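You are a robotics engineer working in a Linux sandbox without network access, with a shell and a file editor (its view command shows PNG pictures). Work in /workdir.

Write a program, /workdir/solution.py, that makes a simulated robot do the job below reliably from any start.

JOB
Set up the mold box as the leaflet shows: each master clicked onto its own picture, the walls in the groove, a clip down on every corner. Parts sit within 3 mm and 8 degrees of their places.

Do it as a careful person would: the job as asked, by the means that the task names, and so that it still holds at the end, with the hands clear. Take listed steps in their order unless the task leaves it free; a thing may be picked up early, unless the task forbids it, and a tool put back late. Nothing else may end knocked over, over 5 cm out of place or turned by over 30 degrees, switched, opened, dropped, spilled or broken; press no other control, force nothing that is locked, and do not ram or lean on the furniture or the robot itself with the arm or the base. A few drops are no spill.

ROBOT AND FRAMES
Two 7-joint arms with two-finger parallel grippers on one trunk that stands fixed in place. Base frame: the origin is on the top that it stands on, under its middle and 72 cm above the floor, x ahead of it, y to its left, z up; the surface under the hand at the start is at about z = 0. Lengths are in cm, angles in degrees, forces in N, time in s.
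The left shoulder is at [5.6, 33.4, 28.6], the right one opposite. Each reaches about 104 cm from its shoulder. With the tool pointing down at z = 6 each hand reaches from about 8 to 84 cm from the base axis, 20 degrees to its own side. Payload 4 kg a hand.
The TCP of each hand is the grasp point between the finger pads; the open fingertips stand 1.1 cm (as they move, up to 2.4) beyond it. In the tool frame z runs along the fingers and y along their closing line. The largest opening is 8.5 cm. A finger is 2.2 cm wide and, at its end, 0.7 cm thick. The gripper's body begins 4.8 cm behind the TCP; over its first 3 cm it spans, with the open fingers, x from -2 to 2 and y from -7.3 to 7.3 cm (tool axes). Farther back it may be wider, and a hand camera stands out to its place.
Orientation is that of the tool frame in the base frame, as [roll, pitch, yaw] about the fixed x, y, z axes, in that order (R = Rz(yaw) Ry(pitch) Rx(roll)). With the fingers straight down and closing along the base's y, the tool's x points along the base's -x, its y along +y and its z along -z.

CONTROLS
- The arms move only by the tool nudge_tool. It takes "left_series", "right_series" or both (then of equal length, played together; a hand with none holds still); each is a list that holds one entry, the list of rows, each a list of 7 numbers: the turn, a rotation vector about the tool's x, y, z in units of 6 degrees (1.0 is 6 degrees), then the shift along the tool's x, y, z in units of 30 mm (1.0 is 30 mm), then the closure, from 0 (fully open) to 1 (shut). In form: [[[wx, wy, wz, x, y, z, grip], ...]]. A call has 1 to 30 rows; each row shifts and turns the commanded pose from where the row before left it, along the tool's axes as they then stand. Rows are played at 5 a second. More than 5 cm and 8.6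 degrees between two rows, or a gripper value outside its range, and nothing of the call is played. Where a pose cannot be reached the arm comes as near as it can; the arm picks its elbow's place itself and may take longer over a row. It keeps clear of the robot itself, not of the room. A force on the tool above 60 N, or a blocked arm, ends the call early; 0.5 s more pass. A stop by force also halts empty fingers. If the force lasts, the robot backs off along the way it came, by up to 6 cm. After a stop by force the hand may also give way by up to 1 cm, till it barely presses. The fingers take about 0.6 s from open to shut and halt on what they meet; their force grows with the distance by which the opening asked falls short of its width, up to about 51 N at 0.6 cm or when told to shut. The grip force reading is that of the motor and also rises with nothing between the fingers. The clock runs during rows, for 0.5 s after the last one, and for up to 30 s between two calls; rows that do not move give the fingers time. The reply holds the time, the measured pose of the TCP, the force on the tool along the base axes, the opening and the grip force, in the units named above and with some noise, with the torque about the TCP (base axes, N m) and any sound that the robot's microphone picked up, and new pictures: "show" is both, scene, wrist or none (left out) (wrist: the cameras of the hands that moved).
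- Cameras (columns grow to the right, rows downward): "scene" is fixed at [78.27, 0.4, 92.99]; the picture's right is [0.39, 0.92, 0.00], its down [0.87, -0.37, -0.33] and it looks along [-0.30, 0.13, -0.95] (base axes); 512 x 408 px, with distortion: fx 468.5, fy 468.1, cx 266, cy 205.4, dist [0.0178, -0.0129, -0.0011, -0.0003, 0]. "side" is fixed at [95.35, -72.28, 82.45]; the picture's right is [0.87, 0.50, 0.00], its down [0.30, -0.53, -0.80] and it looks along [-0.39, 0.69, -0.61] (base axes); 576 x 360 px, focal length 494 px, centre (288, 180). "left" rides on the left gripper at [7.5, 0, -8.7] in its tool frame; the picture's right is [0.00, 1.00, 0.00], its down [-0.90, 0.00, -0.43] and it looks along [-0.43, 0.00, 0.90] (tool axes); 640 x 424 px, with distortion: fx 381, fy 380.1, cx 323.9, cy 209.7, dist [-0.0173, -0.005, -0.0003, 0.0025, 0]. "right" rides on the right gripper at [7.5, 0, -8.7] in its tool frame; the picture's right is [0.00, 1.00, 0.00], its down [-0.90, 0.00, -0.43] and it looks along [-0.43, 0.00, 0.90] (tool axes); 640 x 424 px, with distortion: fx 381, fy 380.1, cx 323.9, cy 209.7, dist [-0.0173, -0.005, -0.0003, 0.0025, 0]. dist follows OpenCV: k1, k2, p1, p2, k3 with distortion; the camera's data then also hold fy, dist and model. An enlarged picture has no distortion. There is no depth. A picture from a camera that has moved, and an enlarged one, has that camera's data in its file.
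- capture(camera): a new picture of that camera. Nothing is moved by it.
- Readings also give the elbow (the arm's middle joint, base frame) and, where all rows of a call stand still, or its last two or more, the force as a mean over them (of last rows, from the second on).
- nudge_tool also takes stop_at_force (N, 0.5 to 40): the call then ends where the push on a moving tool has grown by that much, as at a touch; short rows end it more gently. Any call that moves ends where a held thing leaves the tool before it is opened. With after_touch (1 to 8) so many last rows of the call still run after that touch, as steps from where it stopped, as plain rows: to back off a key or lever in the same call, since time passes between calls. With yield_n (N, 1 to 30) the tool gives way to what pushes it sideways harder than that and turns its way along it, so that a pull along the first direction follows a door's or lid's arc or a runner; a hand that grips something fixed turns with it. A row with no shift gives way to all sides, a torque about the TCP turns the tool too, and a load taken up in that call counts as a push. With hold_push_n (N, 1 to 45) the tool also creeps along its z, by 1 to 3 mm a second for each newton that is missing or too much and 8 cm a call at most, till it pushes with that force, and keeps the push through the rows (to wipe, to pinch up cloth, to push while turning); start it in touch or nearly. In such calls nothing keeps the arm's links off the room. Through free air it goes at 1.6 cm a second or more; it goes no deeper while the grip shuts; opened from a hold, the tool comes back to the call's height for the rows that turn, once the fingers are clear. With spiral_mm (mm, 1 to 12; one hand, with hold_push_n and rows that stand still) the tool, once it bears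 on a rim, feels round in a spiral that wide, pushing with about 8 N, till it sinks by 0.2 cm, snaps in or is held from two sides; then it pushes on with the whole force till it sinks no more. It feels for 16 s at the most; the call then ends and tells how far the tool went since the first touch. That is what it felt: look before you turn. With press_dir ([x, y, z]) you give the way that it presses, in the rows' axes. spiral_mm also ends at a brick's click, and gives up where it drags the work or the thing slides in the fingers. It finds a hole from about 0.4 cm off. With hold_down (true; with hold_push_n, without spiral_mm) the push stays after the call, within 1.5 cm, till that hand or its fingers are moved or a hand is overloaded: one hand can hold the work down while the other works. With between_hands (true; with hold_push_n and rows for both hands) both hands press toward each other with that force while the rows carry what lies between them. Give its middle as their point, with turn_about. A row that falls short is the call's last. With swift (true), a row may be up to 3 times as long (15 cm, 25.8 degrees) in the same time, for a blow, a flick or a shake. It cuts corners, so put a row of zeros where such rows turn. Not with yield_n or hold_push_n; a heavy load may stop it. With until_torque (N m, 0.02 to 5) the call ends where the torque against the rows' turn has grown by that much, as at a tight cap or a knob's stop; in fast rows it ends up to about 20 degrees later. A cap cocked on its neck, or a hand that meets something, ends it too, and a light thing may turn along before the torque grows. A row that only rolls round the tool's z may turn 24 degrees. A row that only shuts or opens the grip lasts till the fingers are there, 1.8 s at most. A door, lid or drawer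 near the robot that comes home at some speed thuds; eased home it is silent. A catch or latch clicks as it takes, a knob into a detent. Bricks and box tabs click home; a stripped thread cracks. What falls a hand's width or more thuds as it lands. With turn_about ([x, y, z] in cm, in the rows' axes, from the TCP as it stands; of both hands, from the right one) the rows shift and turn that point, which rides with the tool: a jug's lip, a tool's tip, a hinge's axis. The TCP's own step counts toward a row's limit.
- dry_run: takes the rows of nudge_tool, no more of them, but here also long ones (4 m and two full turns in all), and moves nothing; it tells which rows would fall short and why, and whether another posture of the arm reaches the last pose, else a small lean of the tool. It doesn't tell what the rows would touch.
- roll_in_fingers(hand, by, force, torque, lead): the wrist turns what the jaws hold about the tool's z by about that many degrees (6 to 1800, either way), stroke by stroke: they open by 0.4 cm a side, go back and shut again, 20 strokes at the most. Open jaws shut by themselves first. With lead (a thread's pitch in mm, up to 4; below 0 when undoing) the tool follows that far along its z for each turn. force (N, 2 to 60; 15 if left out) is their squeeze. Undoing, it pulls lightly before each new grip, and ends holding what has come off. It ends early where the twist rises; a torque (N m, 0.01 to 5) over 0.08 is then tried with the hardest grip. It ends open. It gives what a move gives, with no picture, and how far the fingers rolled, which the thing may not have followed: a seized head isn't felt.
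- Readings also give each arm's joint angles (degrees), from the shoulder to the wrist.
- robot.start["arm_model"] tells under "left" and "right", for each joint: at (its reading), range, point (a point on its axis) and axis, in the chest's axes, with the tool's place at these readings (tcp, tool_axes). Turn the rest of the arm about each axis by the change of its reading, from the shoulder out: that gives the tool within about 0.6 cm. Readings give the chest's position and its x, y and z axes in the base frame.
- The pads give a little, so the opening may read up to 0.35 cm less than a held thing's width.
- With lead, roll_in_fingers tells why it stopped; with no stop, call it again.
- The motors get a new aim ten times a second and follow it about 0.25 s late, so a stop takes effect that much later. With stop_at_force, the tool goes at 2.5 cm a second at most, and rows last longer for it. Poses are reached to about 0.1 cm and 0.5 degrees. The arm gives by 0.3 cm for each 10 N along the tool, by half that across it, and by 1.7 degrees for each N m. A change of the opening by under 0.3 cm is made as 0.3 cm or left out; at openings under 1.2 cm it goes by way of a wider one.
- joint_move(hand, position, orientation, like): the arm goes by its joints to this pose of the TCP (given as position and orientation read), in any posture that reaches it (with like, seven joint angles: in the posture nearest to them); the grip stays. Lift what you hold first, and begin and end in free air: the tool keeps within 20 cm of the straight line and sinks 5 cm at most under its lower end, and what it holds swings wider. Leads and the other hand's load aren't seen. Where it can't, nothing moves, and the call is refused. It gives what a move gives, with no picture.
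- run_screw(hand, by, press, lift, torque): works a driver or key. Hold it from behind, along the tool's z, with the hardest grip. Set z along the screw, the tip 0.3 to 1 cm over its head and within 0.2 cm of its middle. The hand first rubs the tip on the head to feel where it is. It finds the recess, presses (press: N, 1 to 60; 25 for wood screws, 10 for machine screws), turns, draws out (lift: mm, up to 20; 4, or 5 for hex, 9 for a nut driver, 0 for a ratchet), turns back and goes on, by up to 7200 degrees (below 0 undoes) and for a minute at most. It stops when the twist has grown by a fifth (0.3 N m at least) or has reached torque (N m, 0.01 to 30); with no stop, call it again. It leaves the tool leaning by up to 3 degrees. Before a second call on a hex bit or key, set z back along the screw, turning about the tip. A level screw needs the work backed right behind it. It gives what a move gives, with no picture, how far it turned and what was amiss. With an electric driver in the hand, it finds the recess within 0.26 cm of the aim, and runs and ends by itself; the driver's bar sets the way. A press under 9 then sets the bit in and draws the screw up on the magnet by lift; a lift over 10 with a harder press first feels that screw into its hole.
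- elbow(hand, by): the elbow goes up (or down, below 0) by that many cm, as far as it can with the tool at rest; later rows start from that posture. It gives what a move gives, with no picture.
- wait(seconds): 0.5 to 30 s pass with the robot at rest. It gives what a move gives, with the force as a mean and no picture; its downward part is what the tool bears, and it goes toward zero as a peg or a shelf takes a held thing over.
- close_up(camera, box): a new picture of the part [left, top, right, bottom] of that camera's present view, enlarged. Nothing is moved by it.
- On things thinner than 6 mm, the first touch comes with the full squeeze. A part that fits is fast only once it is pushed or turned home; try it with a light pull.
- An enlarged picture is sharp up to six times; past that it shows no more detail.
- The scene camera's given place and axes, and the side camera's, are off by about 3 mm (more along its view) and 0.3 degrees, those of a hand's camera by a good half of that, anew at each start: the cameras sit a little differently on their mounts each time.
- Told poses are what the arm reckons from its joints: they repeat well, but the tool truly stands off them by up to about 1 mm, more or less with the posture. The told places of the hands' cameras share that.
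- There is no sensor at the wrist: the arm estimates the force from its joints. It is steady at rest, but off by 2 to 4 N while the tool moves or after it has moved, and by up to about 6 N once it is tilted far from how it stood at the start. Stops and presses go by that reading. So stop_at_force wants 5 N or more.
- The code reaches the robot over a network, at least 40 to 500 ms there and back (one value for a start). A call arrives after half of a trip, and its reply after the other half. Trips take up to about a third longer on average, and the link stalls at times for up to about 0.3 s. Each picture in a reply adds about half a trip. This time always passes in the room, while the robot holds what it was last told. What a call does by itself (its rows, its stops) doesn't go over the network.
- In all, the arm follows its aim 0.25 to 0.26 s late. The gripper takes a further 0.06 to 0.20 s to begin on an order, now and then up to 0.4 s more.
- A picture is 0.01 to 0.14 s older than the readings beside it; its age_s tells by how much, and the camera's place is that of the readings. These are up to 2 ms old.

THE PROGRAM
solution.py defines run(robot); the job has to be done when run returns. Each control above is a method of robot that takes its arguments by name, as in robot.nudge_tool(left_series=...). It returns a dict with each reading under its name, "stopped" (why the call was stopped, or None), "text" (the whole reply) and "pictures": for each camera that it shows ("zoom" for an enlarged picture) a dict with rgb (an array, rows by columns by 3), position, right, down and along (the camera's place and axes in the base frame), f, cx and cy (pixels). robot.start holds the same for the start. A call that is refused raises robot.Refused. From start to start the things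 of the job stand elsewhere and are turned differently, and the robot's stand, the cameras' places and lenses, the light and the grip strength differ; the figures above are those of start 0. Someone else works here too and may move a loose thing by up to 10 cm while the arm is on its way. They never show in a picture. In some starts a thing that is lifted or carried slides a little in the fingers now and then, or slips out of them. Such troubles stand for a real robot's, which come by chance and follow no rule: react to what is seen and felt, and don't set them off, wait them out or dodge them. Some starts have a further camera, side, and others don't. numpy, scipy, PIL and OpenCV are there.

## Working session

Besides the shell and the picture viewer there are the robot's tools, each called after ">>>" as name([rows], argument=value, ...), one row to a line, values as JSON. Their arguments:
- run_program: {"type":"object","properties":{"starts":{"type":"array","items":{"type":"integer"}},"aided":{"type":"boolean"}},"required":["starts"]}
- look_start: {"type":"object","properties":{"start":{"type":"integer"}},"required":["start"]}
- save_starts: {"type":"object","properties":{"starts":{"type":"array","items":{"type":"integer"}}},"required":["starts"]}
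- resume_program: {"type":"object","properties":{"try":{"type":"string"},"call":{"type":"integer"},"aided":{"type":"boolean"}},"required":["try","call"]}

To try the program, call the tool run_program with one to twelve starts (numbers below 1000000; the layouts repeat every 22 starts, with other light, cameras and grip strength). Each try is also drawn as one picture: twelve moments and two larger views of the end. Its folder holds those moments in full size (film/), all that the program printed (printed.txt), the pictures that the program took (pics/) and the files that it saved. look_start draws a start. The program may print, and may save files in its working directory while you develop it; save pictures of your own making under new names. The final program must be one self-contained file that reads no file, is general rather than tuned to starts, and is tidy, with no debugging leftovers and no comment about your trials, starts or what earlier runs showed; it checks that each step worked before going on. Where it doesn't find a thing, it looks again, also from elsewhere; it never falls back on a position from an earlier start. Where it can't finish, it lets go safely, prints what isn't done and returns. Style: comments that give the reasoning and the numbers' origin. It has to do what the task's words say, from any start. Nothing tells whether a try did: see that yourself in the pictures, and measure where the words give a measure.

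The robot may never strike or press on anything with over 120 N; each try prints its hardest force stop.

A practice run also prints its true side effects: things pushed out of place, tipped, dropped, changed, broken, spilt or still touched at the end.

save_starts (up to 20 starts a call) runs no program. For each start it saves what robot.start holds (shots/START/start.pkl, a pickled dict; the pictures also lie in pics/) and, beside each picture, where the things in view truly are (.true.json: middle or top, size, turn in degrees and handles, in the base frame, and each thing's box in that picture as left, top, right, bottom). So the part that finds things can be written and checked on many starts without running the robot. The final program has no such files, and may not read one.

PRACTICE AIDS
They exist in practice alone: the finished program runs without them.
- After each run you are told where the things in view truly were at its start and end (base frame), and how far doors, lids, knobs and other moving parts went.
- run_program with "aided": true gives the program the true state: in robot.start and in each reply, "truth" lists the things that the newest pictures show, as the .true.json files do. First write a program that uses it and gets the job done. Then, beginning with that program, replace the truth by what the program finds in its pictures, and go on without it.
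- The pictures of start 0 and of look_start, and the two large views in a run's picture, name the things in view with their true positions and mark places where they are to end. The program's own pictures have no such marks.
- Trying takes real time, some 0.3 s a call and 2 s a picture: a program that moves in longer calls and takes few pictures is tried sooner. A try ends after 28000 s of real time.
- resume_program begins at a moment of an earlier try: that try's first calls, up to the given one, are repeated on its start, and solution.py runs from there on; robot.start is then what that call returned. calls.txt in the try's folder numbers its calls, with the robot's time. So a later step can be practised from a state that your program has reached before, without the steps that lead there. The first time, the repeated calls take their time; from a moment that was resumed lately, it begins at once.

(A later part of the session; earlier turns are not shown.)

View /workdir/view/a.png

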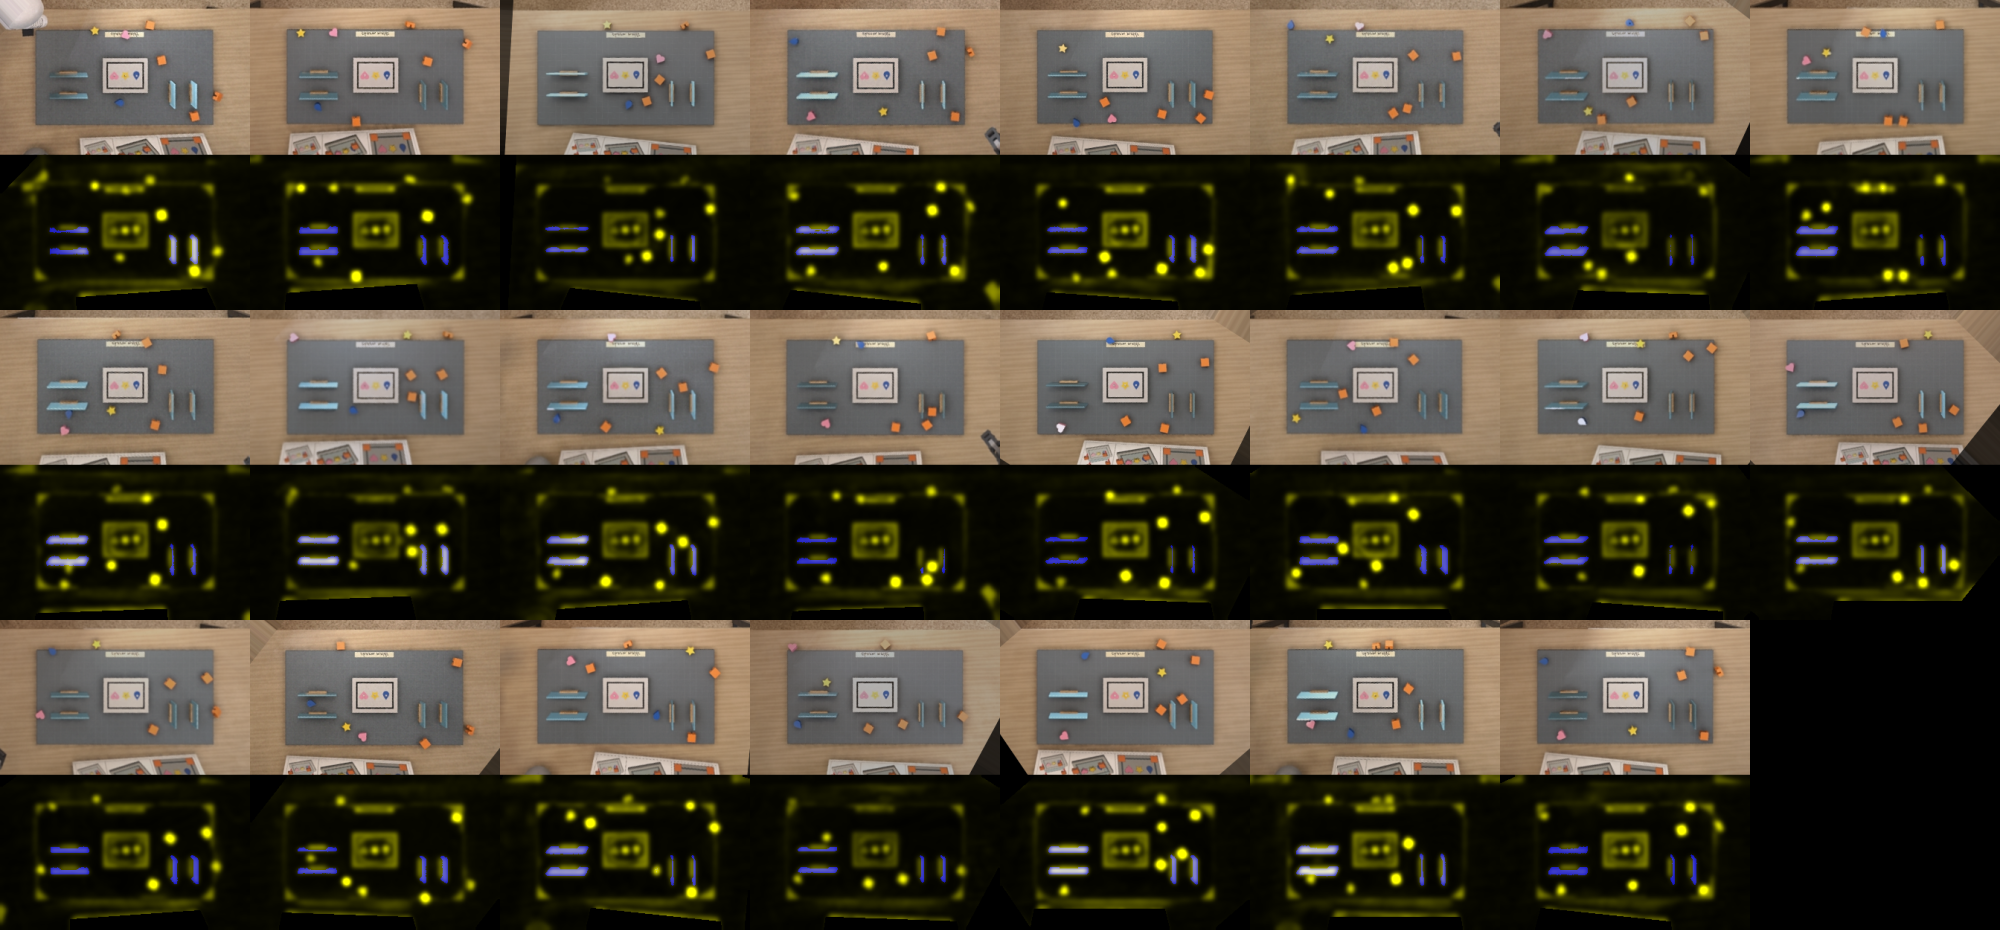

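```bash
cd /workdir && ls -la . src dev && cat src/00_head.py src/10_pose.py src/20_shapes.py
```

```text
.:
total 72
drwxr-xr-x  9 agent agent  4096 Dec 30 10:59 .
drwxr-xr-x 22 root  root   4096 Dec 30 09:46 ..
drwxr-xr-x  2 agent agent  4096 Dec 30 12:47 dev
drwxr-xr-x  2 agent agent  4096 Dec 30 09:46 pics
drwxr-xr-x 34 agent agent  4096 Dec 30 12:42 runs
drwxr-xr-x 42 agent agent  4096 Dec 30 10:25 shots
-rw-r--r--  1 agent agent 32882 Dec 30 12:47 solution.py
drwxr-xr-x  2 agent agent  4096 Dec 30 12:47 src
drwxr-xr-x  3 agent agent  4096 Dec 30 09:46 start0
drwxr-xr-x  2 agent agent  4096 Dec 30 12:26 view

dev:
total 128
drwxr-xr-x 2 agent agent  4096 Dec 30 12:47 .
drwxr-xr-x 9 agent agent  4096 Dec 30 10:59 ..
-rwxr-xr-x 1 agent agent   132 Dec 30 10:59 build.sh
-rw-r--r-- 1 agent agent  2814 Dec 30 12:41 c1.py
-rw-r--r-- 1 agent agent   230 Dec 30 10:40 cal7.pkl
-rw-r--r-- 1 agent agent   678 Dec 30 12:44 data.py
-rw-r--r-- 1 agent agent   930 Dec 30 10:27 e1.py
-rw-r--r-- 1 agent agent  1442 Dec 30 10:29 e2.py
-rw-r--r-- 1 agent agent  2054 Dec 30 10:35 e3.py
-rw-r--r-- 1 agent agent  1939 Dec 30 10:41 e4.py
-rw-r--r-- 1 agent agent  3631 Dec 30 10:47 e5.py
-rw-r--r-- 1 agent agent 32882 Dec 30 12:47 lib.py
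-rw-r--r-- 1 agent agent  2667 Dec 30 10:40 meas.py
-rw-r--r-- 1 agent agent  1533 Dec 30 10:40 meas2.py
-rw-r--r-- 1 agent agent  1682 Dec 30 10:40 meas3.py
-rw-r--r-- 1 agent agent   793 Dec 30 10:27 mont.py
-rw-r--r-- 1 agent agent   682 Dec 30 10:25 summ.py
-rw-r--r-- 1 agent agent   778 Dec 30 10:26 summ2.py
-rw-r--r-- 1 agent agent  1261 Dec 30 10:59 t1.py
-rw-r--r-- 1 agent agent   386 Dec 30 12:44 t2.py
-rw-r--r-- 1 agent agent  1853 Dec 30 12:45 t3.py
-rw-r--r-- 1 agent agent  1702 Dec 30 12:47 t4.py
-rw-r--r-- 1 agent agent   647 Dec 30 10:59 util.py
-rw-r--r-- 1 agent agent  2916 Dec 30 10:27 x_lib.py

src:
total 52
drwxr-xr-x 2 agent agent  4096 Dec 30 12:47 .
drwxr-xr-x 9 agent agent  4096 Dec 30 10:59 ..
-rw-r--r-- 1 agent agent   375 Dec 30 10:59 00_head.py
-rw-r--r-- 1 agent agent  3317 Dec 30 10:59 10_pose.py
-rw-r--r-- 1 agent agent  7272 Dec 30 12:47 20_shapes.py
-rw-r--r-- 1 agent agent 10696 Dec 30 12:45 30_vision.py
-rw-r--r-- 1 agent agent  5953 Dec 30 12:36 40_robot.py
-rw-r--r-- 1 agent agent  5269 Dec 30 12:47 50_bench.py
"""Set up the mold box: masters onto their pegs, walls into the groove, clips on the corners.

Everything is located by fitting the edges of small 3-D models to pictures. Lengths are in
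cm and angles in degrees; a part's frame sits in its middle, with z up when it is upright.
"""
import itertools

import cv2
import numpy as np
from scipy.spatial.transform import Rotation


# ---------------------------------------------------------------------------------- poses

X, Y, Z = np.eye(3)
DOWN = np.diag([-1.0, 1.0, -1.0])  # the tool's axes with the fingers down, closing along y


def unit(v):
    return v / np.maximum(np.linalg.norm(v, axis=-1, keepdims=True), 1e-12)


def turn(vector):
    """The rotation matrix of a rotation vector in degrees."""
    return Rotation.from_rotvec(vector, degrees=True).as_matrix()


def turn_vector(R):
    return Rotation.from_matrix(R).as_rotvec(degrees=True)


def angle_between(a, b):
    return np.degrees(np.arccos(np.clip(unit(a) @ unit(b), -1, 1)))


def swing(a, b):
    """The rotation vector that takes direction a to direction b by the shortest way."""
    axis = np.cross(a, b)
    if np.linalg.norm(axis) < 1e-9:
        axis = np.cross(a, X if abs(unit(a)[0]) < 0.9 else Y)
    return unit(axis) * angle_between(a, b)


def heading(v):
    return np.degrees(np.arctan2(v[1], v[0]))


class Pose:
    """A rigid placement; a @ b chains two of them, and pose(points) maps points."""

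    def __init__(self, p=(0, 0, 0), R=np.eye(3)):
        self.p, self.R = np.array(p, float), np.array(R, float)

    def __matmul__(self, other):
        return Pose(self(other.p), self.R @ other.R)

    def __call__(self, points):
        return np.asarray(points, float) @ self.R.T + self.p

    def inverse(self):
        return Pose(-self.R.T @ self.p, self.R.T)

    def shifted(self, step):
        return Pose(self.p + step, self.R)

    def tilt(self):
        return angle_between(self.R[:, 2], Z)

    def levelled(self):
        return Pose(self.p, turn(swing(self.R[:, 2], Z)) @ self.R)


def flat(x, y, z, yaw=0.0):
    return Pose((x, y, z), turn(yaw * Z))


class Box:
    """An oriented box, as an obstacle or as something that hides edges."""

    def __init__(self, pose, half):
        self.pose, self.half = pose, np.array(half, float)

    @staticmethod
    def between(low, high):
        low, high = np.array(low, float), np.array(high, float)
        return Box(Pose((low + high) / 2), abs(high - low) / 2)

    def moved(self, pose):
        return Box(pose @ self.pose, self.half)

    def hides(self, points, eye):
        """For each point, whether the box cuts its line of sight from the eye."""
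        back = self.pose.inverse()
        start = back(eye)
        ray = back(points) - start
        ray[abs(ray) < 1e-9] = 1e-9
        a, b = (-self.half - start) / ray, (self.half - start) / ray
        enter, leave = np.minimum(a, b).max(1), np.maximum(a, b).min(1)
        return (enter < leave) & (enter < 1) & (leave > 0)


def gap(ours, theirs):
    """A lower bound of the least distance between two sets of boxes (separating axes)."""
    Ra, pa, ha = (np.array(v)[:, None] for v in zip(*[(b.pose.R.T, b.pose.p, b.half) for b in ours]))
    Rb, pb, hb = (np.array(v)[None] for v in zip(*[(b.pose.R.T, b.pose.p, b.half) for b in theirs]))
    Ra, Rb = np.broadcast_arrays(Ra, Rb)
    crossed = np.cross(Ra[:, :, :, None], Rb[:, :, None]).reshape(*Ra.shape[:2], 9, 3)
    axes = np.concatenate([Ra, Rb, unit(crossed + 1e-9 * Z)], axis=2)
    reach = sum((abs(axes @ R.swapaxes(2, 3)) * h[:, :, None]).sum(3) for R, h in ((Ra, ha), (Rb, hb)))
    return (abs(axes @ (pb - pa)[..., None])[..., 0] - reach).max(2).min()


# --------------------------------------------------------------------------------- models
# All sizes were measured in enlarged pictures from a calibrated hand camera.

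BOARD_HALF, BOARD_TOP = (30, 16), 1.0  # the board lies on the table, whose top is z = 0
PLATE_HALF, PLATE_TOP = (7.5, 5.75), 2.4
GROOVE_X, GROOVE_Y = 6.0, 4.25  # the groove's middle lines
GROOVE_HALF, GROOVE_DEPTH = 0.27, 0.8
PEG_X = {"heart": -3.7, "star": 0.0, "drop": 3.7}
PEG_HEIGHT = 0.5
SOCKET_HALF = 0.315
MASTER_HALF = 0.55
WALL_HALF = 2.4
CLIP_HALF, CLIP_SLOT = 0.8, 1.0  # half its height; the depth of its crossed slots


def rectangle(a, b, centre=(0, 0)):
    return np.array([(a, b), (-a, b), (-a, -b), (a, -b)], float) + centre


def arc(centre, radius, start, end):
    a = np.radians(np.linspace(start, end, int(abs(end - start) / 14) + 1))
    return np.c_[np.cos(a), np.sin(a)] * radius + centre


def heart_outline():
    lobe = arc((0.69, 0.535), 0.815, -41.0, 147.8)
    return np.vstack([[(0, -1.5)], lobe, lobe[-2::-1] * (-1, 1)])


def star_outline():
    a = np.radians(90 + 36 * np.arange(10))
    return np.c_[np.cos(a), np.sin(a)] * np.tile([1.58, 0.86], 5)[:, None]


def drop_outline():
    return np.vstack([[(0, 1.6)], arc((0, -0.4), 1.08, 147.3, 392.7)])


def ring(outline, z):
    return np.c_[outline, np.full(len(outline), z)]


def loft(*rings):
    """The edges (start, end, normal, normal) of a solid through rings that run anticlockwise
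    and are listed from the bottom up."""
    n = len(rings[0])
    sides = [unit(np.cross(np.roll(a, -1, 0) - a, b - a)) for a, b in zip(rings, rings[1:])]
    faces = [np.tile(-Z, (n, 1)), *sides, np.tile(Z, (n, 1))]
    edges = []
    for k, a in enumerate(rings):
        edges += zip(a, np.roll(a, -1, 0), faces[k], faces[k + 1])
    for a, b, side in zip(rings, rings[1:], sides):
        edges += zip(a, b, side, np.roll(side, 1, 0))
    return edges


def drawn(outline, z, normal=Z):
    """The edges of a figure in a level face."""
    points = ring(outline, z)
    return [(a, b, normal, normal) for a, b in zip(points, np.roll(points, -1, 0))]


class Shape:
    """Points along a thing's edges, and the prisms (outline, bottom, top) that it is made of."""

    CELL = 0.04  # the grid on which the thing hides its own edges
    ROUND = np.cos(np.radians(25))  # faces that meet at a flatter angle form a curved side

    def __init__(self, edges, prisms=(), spacing=0.15, symmetry=(np.eye(3),)):
        rows = []
        for a, b, n1, n2 in edges:
            length = np.linalg.norm(b - a)
            count = max(1, round(length / spacing))
            rows += [(a + (b - a) * (i + 0.5) / count, (b - a) / length, n1, n2, length / count)
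                     for i in range(count)]
        self.points, self.tangents, self.n1, self.n2, self.lengths = map(np.array, zip(*rows))
        meet = (self.n1 * self.n2).sum(1)
        self.curved = (meet > self.ROUND) & (meet < 0.9999)
        self.corners = np.array([p for edge in edges for p in edge[:2]])
        self.box = Box.between(self.corners.min(0), self.corners.max(0))
        self.radius = np.linalg.norm(self.corners, axis=1).max()
        self.symmetry = symmetry
        self.solid = None
        if prisms:
            self.cells = int(self.radius / self.CELL) + 2
            self.solid = np.zeros((2 * self.cells,) * 3, bool)
            for outline, bottom, top in prisms:
                layer = np.zeros(self.solid.shape[:2], np.uint8)
                cv2.fillPoly(layer, [self.cell(outline)[:, ::-1].astype(np.int32)], 1)
                # Shrunk by a cell, so that a face doesn't hide its own edges.
                layer = cv2.erode(layer, np.ones((3, 3), np.uint8)) > 0
                self.solid[layer, self.cell(bottom) + 1:self.cell(top)] = True

    def cell(self, points):
        return np.clip(np.floor(np.divide(points, self.CELL)).astype(int) + self.cells,
                       0, 2 * self.cells - 1)

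    def visible(self, eye):
        """Which edge points show from an eye given in the thing's frame."""
        rays = unit(eye - self.points)
        a, b = (rays * self.n1).sum(1), (rays * self.n2).sum(1)
        seen = np.where(self.curved, a * b < 0, np.maximum(a, b) > 0.02)
        if self.solid is not None:
            steps = np.arange(0.1, 1.5 * self.radius, 0.14)[:, None, None]
            seen[seen] = ~self.solid[tuple(self.cell(self.points[seen] + steps * rays[seen]).T)].any(1)
        return seen

    def lowest(self, pose):
        return pose(self.corners)[:, 2].min()

    def nearest_twin(self, pose, other):
        """Of the poses in which the thing looks the same, the one turned most like the other."""
        return max((Pose(pose.p, pose.R @ S) for S in self.symmetry),
                   key=lambda twin: np.trace(twin.R.T @ other.R))


def turns_about_z(count):
    return [turn(360 / count * i * Z) for i in range(count)]


def master_shape(outline, socket=True, symmetry=1):
    edges = loft(ring(outline, -MASTER_HALF), ring(outline, MASTER_HALF))
    if socket:
        edges += drawn(rectangle(SOCKET_HALF, SOCKET_HALF), -MASTER_HALF, -Z)
    return Shape(edges, [(outline, -MASTER_HALF, MASTER_HALF)], symmetry=turns_about_z(symmetry))


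def clip_shape():
    """A square cap with rounded edges, on four chamfered legs."""
    roof = CLIP_SLOT - CLIP_HALF
    edges = loft(ring(rectangle(1.28, 1.28), roof), ring(rectangle(1.28, 1.28), CLIP_HALF - 0.03))
    prisms = [(rectangle(1.3, 1.3), roof, CLIP_HALF)]
    for centre in rectangle(0.79, 0.79):
        leg = rectangle(0.51, 0.51, centre)
        foot = rectangle(0.31, 0.31, centre)
        edges += [edge for edge in loft(ring(foot, -CLIP_HALF), ring(leg, 0.2 - CLIP_HALF), ring(leg, roof))
                  if edge[3][2] < 0.5]  # but not the leg's top, which lies against the cap
        prisms += [(leg, 0.2 - CLIP_HALF, roof), (foot, -CLIP_HALF, 0)]
    return Shape(edges, prisms, symmetry=turns_about_z(4))


def wall_shape(half_length):
    """A pane 5 mm thick, chamfered all round at the bottom and along its sides at the top."""
    levels = [(half_length - 0.15, 0.1, -WALL_HALF), (half_length, 0.25, 0.15 - WALL_HALF),
              (half_length, 0.25, WALL_HALF - 0.1), (half_length, 0.15, WALL_HALF)]
    return Shape(loft(*[ring(rectangle(a, b), z) for a, b, z in levels]), spacing=0.3,
                 symmetry=turns_about_z(2))


def plate_shape():
    """The rim, both lips of the groove and the three pictures; the frame is in the top face."""
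    edges = drawn(rectangle(*PLATE_HALF), 0)
    for lip in (-GROOVE_HALF, GROOVE_HALF):
        edges += drawn(rectangle(GROOVE_X + lip, GROOVE_Y + lip), 0)
    for name, outline in OUTLINES.items():
        edges += drawn(0.985 * outline + (PEG_X[name], 0), 0)
    return Shape(edges, spacing=0.3)


OUTLINES = {"heart": heart_outline(), "star": star_outline(), "drop": drop_outline()}
SHAPES = {
    "heart": master_shape(OUTLINES["heart"]),
    "star": master_shape(OUTLINES["star"], symmetry=5),
    "drop": master_shape(OUTLINES["drop"]),
    "clip": clip_shape(),
    "long wall": wall_shape(6.25),
    "short wall": wall_shape(3.95),
}
PLATE = plate_shape()
BOARD = Shape(loft(*[ring(rectangle(*BOARD_HALF), z) for z in (-BOARD_TOP, 0)]), spacing=1.5)
```

```bash
cd /workdir && cat src/30_vision.py src/40_robot.py
```

```text
# --------------------------------------------------------------------------------- vision

class View:
    """A picture without distortion, and the pose of its camera (right, down, along)."""

    def __init__(self, picture, correction=Pose(), blockers=()):
        rgb = np.ascontiguousarray(picture["rgb"], np.uint8)
        self.f = picture["f"]
        self.centre = np.array([picture["cx"], picture["cy"]]) - 0.5  # pixels count from a corner
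        if "dist" in picture:
            K = np.array([[self.f, 0, self.centre[0]], [0, self.f, self.centre[1]], [0, 0, 1]])
            lens = K.copy()
            lens[1, 1] = picture.get("fy", self.f)
            rgb = cv2.undistort(rgb, lens, np.array(picture["dist"], float), None, K)
        self.rgb = rgb
        self.smooth = cv2.GaussianBlur(rgb.astype(np.float32), (0, 0), 0.9)
        self.size = np.array(rgb.shape[1::-1])
        u, _, vt = np.linalg.svd(np.array([picture["right"], picture["down"], picture["along"]]).T)
        self.told = Pose(picture["position"], u @ vt)
        self.camera = self.told @ correction
        self.blockers = list(blockers)

    def project(self, points):
        local = (points - self.camera.p) @ self.camera.R
        return self.f * local[..., :2] / np.maximum(local[..., 2:], 1e-3) + self.centre

    def ray(self, pixel):
        return unit(self.camera.R @ np.append((pixel - self.centre) / self.f, 1))

    def on_level(self, pixel, z):
        ray = self.ray(pixel)
        return self.camera.p + ray * (z - self.camera.p[2]) / ray[2]

    def shows(self, points):
        pixels = self.project(points)
        seen = ((pixels > 3) & (pixels < self.size - 4)).all(1)
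        for box in self.blockers:
            seen &= ~box.hides(points, self.camera.p)
        return seen

    def sample(self, pixels, image=None):
        pixels = np.asarray(pixels, np.float32)
        return cv2.remap(self.smooth if image is None else image, pixels[..., 0], pixels[..., 1],
                         cv2.INTER_LINEAR, borderMode=cv2.BORDER_REPLICATE)


EDGE_STEP = 3.0  # grey levels a pixel at which a step counts as half an edge; grain gives 1


def edge_offsets(shape, pose, view, reach):
    """Looks across each visible model edge, by about reach cm, for an edge in the picture.

    Returns the points, the direction in space in which each was measured, how far off the
    picture's edge lies (cm), how clear it is (0 to 1) and the length that the point stands for.
    """
    index = np.flatnonzero(shape.visible(pose.inverse()(view.camera.p)))
    index = index[view.shows(pose(shape.points[index]))]
    points = pose(shape.points[index])
    if len(points) == 0:
        return points, points, *np.zeros((3, 0))
    pixels = view.project(points)
    along = view.project(points + 0.01 * shape.tangents[index] @ pose.R.T) - pixels
    scale = view.f / np.maximum((points - view.camera.p) @ view.camera.R[:, 2], 1.0)
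    lengths = shape.lengths[index] * np.minimum(np.linalg.norm(along, axis=1) / (0.01 * scale), 1)
    along = unit(along)
    across = along[:, ::-1] * (1, -1)
    spread = np.maximum(reach * scale, 1.2)[:, None]
    steps = np.arange(-int(2.2 * spread.max()) - 3, int(2.2 * spread.max()) + 4)
    lines = pixels[:, None] + steps[:, None] * across[:, None]
    profile = sum(view.sample(lines + side * along[:, None]) for side in (-2, 0, 2)) / 3
    slope = np.linalg.norm(profile[:, 2:] - profile[:, :-2], axis=2) / 2
    before, here, after = slope[:, :-2], slope[:, 1:-1], slope[:, 2:]
    peak = (here >= before) & (here > after)
    offsets = steps[2:-2] + 0.5 * (before - after) / np.minimum(before - 2 * here + after, -1e-6)
    clear = peak * here ** 2 / (here ** 2 + EDGE_STEP ** 2) * np.exp(-0.5 * (offsets / spread) ** 2)
    best = np.arange(len(points)), clear.argmax(1)
    normals = across @ view.camera.R[:, :2].T
    rays = points - view.camera.p
    normals -= np.outer((normals * rays).sum(1) / (rays @ view.camera.R[:, 2]), view.camera.R[:, 2])
    return points, normals, np.where(peak[best], offsets[best], 0) / scale, clear[best], lengths


class Fit:
    """A pose and how well the pictures bear it out.

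    quality is the share of the model's visible edges that were found. merit ranks rival
    poses: it is the length of edge found less the length of edge missed.
    """

    def __init__(self, shape, pose, views, tolerance=0.04):
        found = [edge_offsets(shape, pose, view, tolerance)[3:] for view in views]
        clear, lengths = (np.concatenate(v) for v in zip(*found))
        self.pose = pose
        self.length = lengths.sum()
        self.quality = clear @ lengths / max(self.length, 1e-6)
        self.merit = (self.quality - 0.45) * self.length


def refine(shape, pose, views, reaches, freedom=np.eye(6)):
    """Draws the model's edges onto the pictures' edges, searching less far in each round.

    The rows of freedom span the allowed motions (turn in radians, shift; base axes).
    """
    for reach in reaches:
        points, normals, offsets, clear, lengths = (
            np.concatenate(v) for v in zip(*[edge_offsets(shape, pose, view, reach) for view in views]))
        if len(points) < 8:
            break
        J = np.c_[np.cross(points - pose.p, normals), normals] @ freedom.T
        step = np.zeros(len(freedom))
        for _ in range(4):
            weights = lengths * clear / (1 + ((offsets - J @ step) / (0.4 * reach)) ** 2)
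            # The damping holds still what the edges in view don't determine.
            H = J.T @ (J * weights[:, None]) + 0.02 * reach * np.eye(len(freedom))
            step = np.linalg.solve(H, J.T @ (weights * offsets))
        step = step @ freedom
        pose = Pose(pose.p + step[3:], turn(np.degrees(step[:3])) @ pose.R)
    return pose


SLIDING = np.eye(6)[2:5]  # what lies on a level surface only turns about z and shifts in x and y
COARSE, FINE = (0.2, 0.14, 0.1, 0.07), (0.07, 0.05, 0.035, 0.025, 0.025)
BINS = 8  # edge directions that the searches tell apart


def edge_maps(image, blur):
    """For each of BINS directions, how near each pixel is to an edge that runs that way."""
    gx, gy = (cv2.Sobel(image, cv2.CV_32F, *order, scale=1 / 8) for order in ((1, 0), (0, 1)))
    xx, yy, xy = (gx * gx).sum(2), (gy * gy).sum(2), (gx * gy).sum(2)
    strength, direction = xx + yy, 0.5 * np.arctan2(2 * xy, xx - yy) + np.pi / 2
    strength = strength / (strength + (2 * EDGE_STEP) ** 2)
    return np.array([cv2.GaussianBlur(strength * np.cos(direction - np.pi * k / BINS) ** 12, (0, 0), blur)
                     for k in range(BINS)], np.float32)


def direction_bins(along):
    return np.round(np.arctan2(along[..., 1], along[..., 0]) * BINS / np.pi).astype(int) % BINS


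def sphere(count):
    """Directions spread evenly over the sphere."""
    z = 1 - (2 * np.arange(count) + 1) / count
    a = np.pi * (3 - 5 ** 0.5) * np.arange(count)
    return np.c_[np.sqrt(1 - z * z) * np.cos(a), np.sqrt(1 - z * z) * np.sin(a), z]


def search(shape, view, near, slack, count):
    """The likeliest poses of a part that lies within slack cm of near, turned any way.

    The picture is re-projected to look straight at the part. Its edges as seen from each
    direction (12 degrees apart) are then tried at every roll and shift.
    """
    scale, roll = (12, 10) if shape.radius < 3 else (5, 5)  # pixels a centimetre; degrees
    distance = np.linalg.norm(near - view.camera.p)
    axes = turn(swing(view.camera.R[:, 2], near - view.camera.p)) @ view.camera.R
    shifts = int(slack * scale)
    half = int(1.2 * shape.radius * scale) + shifts + 2
    grid = (np.mgrid[-half:half + 1, -half:half + 1][::-1].transpose(1, 2, 0) / scale) @ axes[:, :2].T + near
    blurred = cv2.GaussianBlur(view.smooth, (0, 0), 0.35 * view.f / distance / scale)
    maps = edge_maps(view.sample(view.project(grid), blurred), 0.8)
    maps = (maps - 0.12) * view.shows(grid.reshape(-1, 3)).reshape(grid.shape[:2])
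    windows = np.lib.stride_tricks.sliding_window_view(maps, (2 * shifts + 1,) * 2, axis=(1, 2))
    rolls = turn(np.outer(np.arange(0, 360, roll), Z))
    guesses = []
    for eye in sphere(290):
        if np.arctan2(eye[1], eye[0]) % (2 * np.pi) > 2 * np.pi / len(shape.symmetry):
            continue
        seen = np.flatnonzero(shape.visible(eye * distance))
        facing = rolls @ turn(swing(eye, -Z))
        points = shape.points[seen] @ facing.swapaxes(1, 2)
        along = shape.tangents[seen] @ facing.swapaxes(1, 2)
        weights = (shape.lengths[seen] * np.linalg.norm(along[0, :, :2], axis=1)).astype(np.float32)
        cells = np.round(scale * points[..., :2] / (1 + points[..., 2:] / distance)).astype(int) + half - shifts
        cells = np.clip(cells, 0, windows.shape[1] - 1)
        scores = np.einsum("rnij,n->rij", windows[direction_bins(along), cells[..., 1], cells[..., 0]], weights)
        scores = scores.reshape(len(rolls), -1)
        guesses += zip(scores.max(1), scores.argmax(1), facing)
    guesses.sort(key=lambda guess: -guess[0])
    poses = [Pose(near + axes[:, :2] @ (np.array(divmod(shift, 2 * shifts + 1)[::-1]) - shifts) / scale, axes @ R)
             for _, shift, R in guesses[:40 * count]]
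    return distinct(shape, poses, count)


def scan(view, image, inside, outside, places, yaws):
    """Of the level poses on a grid, the one in which the image is evenly high at the inside
    points and evenly low at the outside ones."""
    best = []
    for yaw in yaws:
        values = []
        for points in (inside, outside):
            points = places[:, None] + points @ turn(yaw * Z).T
            hidden = ~view.shows(points.reshape(-1, 3)).reshape(points.shape[:2])
            values.append(np.ma.array(view.sample(view.project(points), image), mask=hidden))
        high, low = values
        scores = (high.mean(1) - low.mean(1) - (high.std(1) + low.std(1)) / 2) * high.count(1) ** 0.3
        best.append((scores.filled(-1e9).max(), yaw, scores.filled(-1e9).argmax()))
    _, yaw, index = max(best)
    return flat(*places[index], yaw)


def lattice(xs, ys, z):
    return np.array([(x, y, z) for x in xs for y in ys])


def border(a, b, z=0.0, spacing=2.0):
    """Points along a level rectangle."""
    return Shape(drawn(rectangle(a, b), z), spacing=spacing).points


def alike(shape, a, b, distance=0.4, angle=20):
    twin = shape.nearest_twin(a, b)
    return (np.linalg.norm(a.p - b.p) < distance
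            and np.trace(twin.R.T @ b.R) > 1 + 2 * np.cos(np.radians(angle)))


def distinct(shape, poses, count):
    kept = []
    for pose in poses:
        if len(kept) < count and not any(alike(shape, pose, other) for other in kept):
            kept.append(pose)
    return kept


# ---------------------------------------------------------------------------------- robot

class Setback(Exception):
    """A step didn't go as planned; the job goes on after a fresh look."""


FULL_OPENING = 8.5
WRIST = 28.0  # from the TCP back to the wrist's joints
UPPER_ARM, FOREARM = 42.1, 31.4


def fingertip(opening):
    """How far the fingertips stand beyond the TCP; each swings on a link 5.75 cm long."""
    return np.sqrt(5.75 ** 2 - (opening / 2 - 0.55) ** 2) - 3.3


def fingers(narrow, wide):
    """Boxes in the tool frame around pads, finger ends and links, between two openings."""
    tip, inner, outer = fingertip(narrow), narrow / 2, wide / 2
    return [box for s in (-1, 1) for box in (
        Box.between((-1.1, s * inner, tip - 3.75), (1.1, s * (outer + 0.7), tip)),
        Box.between((-0.8, s * inner, tip - 3.75), (0.8, s * (outer + 1.35), tip - 0.55)),
        Box.between((-2.0, s * inner, -7.8), (2.0, s * (outer + 3.2), tip - 3.75)))]


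HAND_BODY = [Box.between((-4.6, -4.6, -WRIST - 4), (4.6, 4.6, -5.5)),
             Box.between((-7.0, -3.5, -13.0), (0.0, 3.5, -7.0)),
             Box.between((0.0, -4.6, -18.0), (10.5, 4.6, -6.5))]  # the camera


def tool_axes(yaw, lean=(0, 0, 0)):
    return turn(lean) @ turn(yaw * Z) @ DOWN


def yaw_and_lean(R):
    lean = swing(-Z, R[:, 2])
    return heading((turn(-lean) @ R @ DOWN)[:, 0]), lean


def rows_through(poses, closure):
    return [[*(turn_vector(a.R.T @ b.R) / 6).tolist(), *((b.p - a.p) @ a.R / 3).tolist(), closure]
            for a, b in zip(poses, poses[1:])]


class Camera:
    """A fixed camera, or with a hand the one that rides on it."""

    def __init__(self, robot, name, hand=None):
        self.robot, self.name, self.hand = robot, name, hand
        self.frame = View(robot.start["pictures"][name])
        self.mount = hand.pose.inverse() @ self.frame.told if hand else self.frame.told
        self.correction = Pose()

    def whole(self):
        return self.view(self.robot.capture(camera=self.name), self.name)

    def zoom(self, points, margin):
        """An enlarged picture that shows the points with margin cm around them."""
        self.frame.camera = self.hand.pose @ self.mount if self.hand else self.mount
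        points = np.reshape(points, (-1, 3))
        pixels = self.frame.project(points)
        border = margin * self.frame.f / np.linalg.norm(points.mean(0) - self.frame.camera.p)
        box = np.clip([pixels.min(0) - border, pixels.max(0) + border], 0, self.frame.size)
        if (box[1] - box[0]).min() < 12:
            return self.whole()
        return self.view(self.robot.close_up(camera=self.name, box=box.astype(int).ravel().tolist()), "zoom")

    def view(self, reply, name):
        blockers = []
        if self.hand:
            blockers = [box.moved(self.hand.pose) for box in fingers(self.hand.opening, self.hand.opening)]
        return View(reply["pictures"][name], self.correction, blockers)


class Hand:
    """One arm. Its moves start from the measured pose, so a repeated move closes the loop."""

    def __init__(self, robot, side):
        self.robot, self.side, self.reply = robot, side, robot.start
        self.outward = 1 if side == "left" else -1
        self.shoulder = self.reply["chest position"] + np.array(self.reply["arm_model"][side]["point"][1])
        self.closure = 0.0
        self.camera = Camera(robot, side, self)

    def reading(self, name):
        return np.array(self.reply[f"{self.side}_{name}"], float)

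    @property
    def pose(self):
        return Pose(self.reading("position"),
                    Rotation.from_euler("xyz", self.reading("orientation"), degrees=True).as_matrix())

    @property
    def opening(self):
        return float(self.reading("gripper_width"))

    def twist(self, pose, near=160):
        """The tool's turn away from the arm's plane. The last joint allows about -10 to 320."""
        twist = self.outward * (yaw_and_lean(pose.R)[0] - heading(pose.p - self.shoulder))
        return (twist - near + 180) % 360 - 180 + near

    def facing(self, p, twist):
        """The pose with the fingers down at p and this twist."""
        return Pose(p, tool_axes(heading(p - self.shoulder) + self.outward * twist))

    def path(self, stops, step=4.0, angle=8.0):
        """Poses from the present one through the stops, turning the way the last joint allows."""
        poses = [self.pose]
        twist = self.twist(self.pose, 160 - self.reading("joint angles")[6])
        for a, b in zip(poses + stops, stops):
            (yaw, lean), (end_yaw, end_lean) = yaw_and_lean(a.R), yaw_and_lean(b.R)
            spin = (end_yaw - yaw + 180) % 360 - 180
            sweep = heading(b.p - self.shoulder) - heading(a.p - self.shoulder)
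            twist += self.outward * (spin - sweep)
            if abs(spin) > 15 or abs(sweep) > 15:
                spin += self.outward * (self.twist(b) - twist)
                twist = self.twist(b)
            count = int(max(np.linalg.norm(b.p - a.p) / step,
                            (abs(spin) + np.linalg.norm(end_lean - lean)) / angle)) + 1
            poses += [Pose(a.p + t * (b.p - a.p), tool_axes(yaw + t * spin, lean + t * (end_lean - lean)))
                      for t in np.linspace(0, 1, count + 1)[1:]]
        return poses

    def play(self, rows, **options):
        """Plays rows and returns why they were stopped, or None."""
        for i in range(0, len(rows), 30):
            self.reply = self.robot.nudge_tool(**{f"{self.side}_series": [rows[i:i + 30]]}, **options)
            if self.reply["stopped"]:
                return self.reply["stopped"]
        return None

    def move(self, *stops, step=4.0, **options):
        return self.play(rows_through(self.path(list(stops), step), self.closure), **options)

    def jaws(self, opening):
        self.closure = float(np.clip(1 - opening / FULL_OPENING, 0, 1))
        self.play([[0.0] * 6 + [self.closure]] * 2)
```

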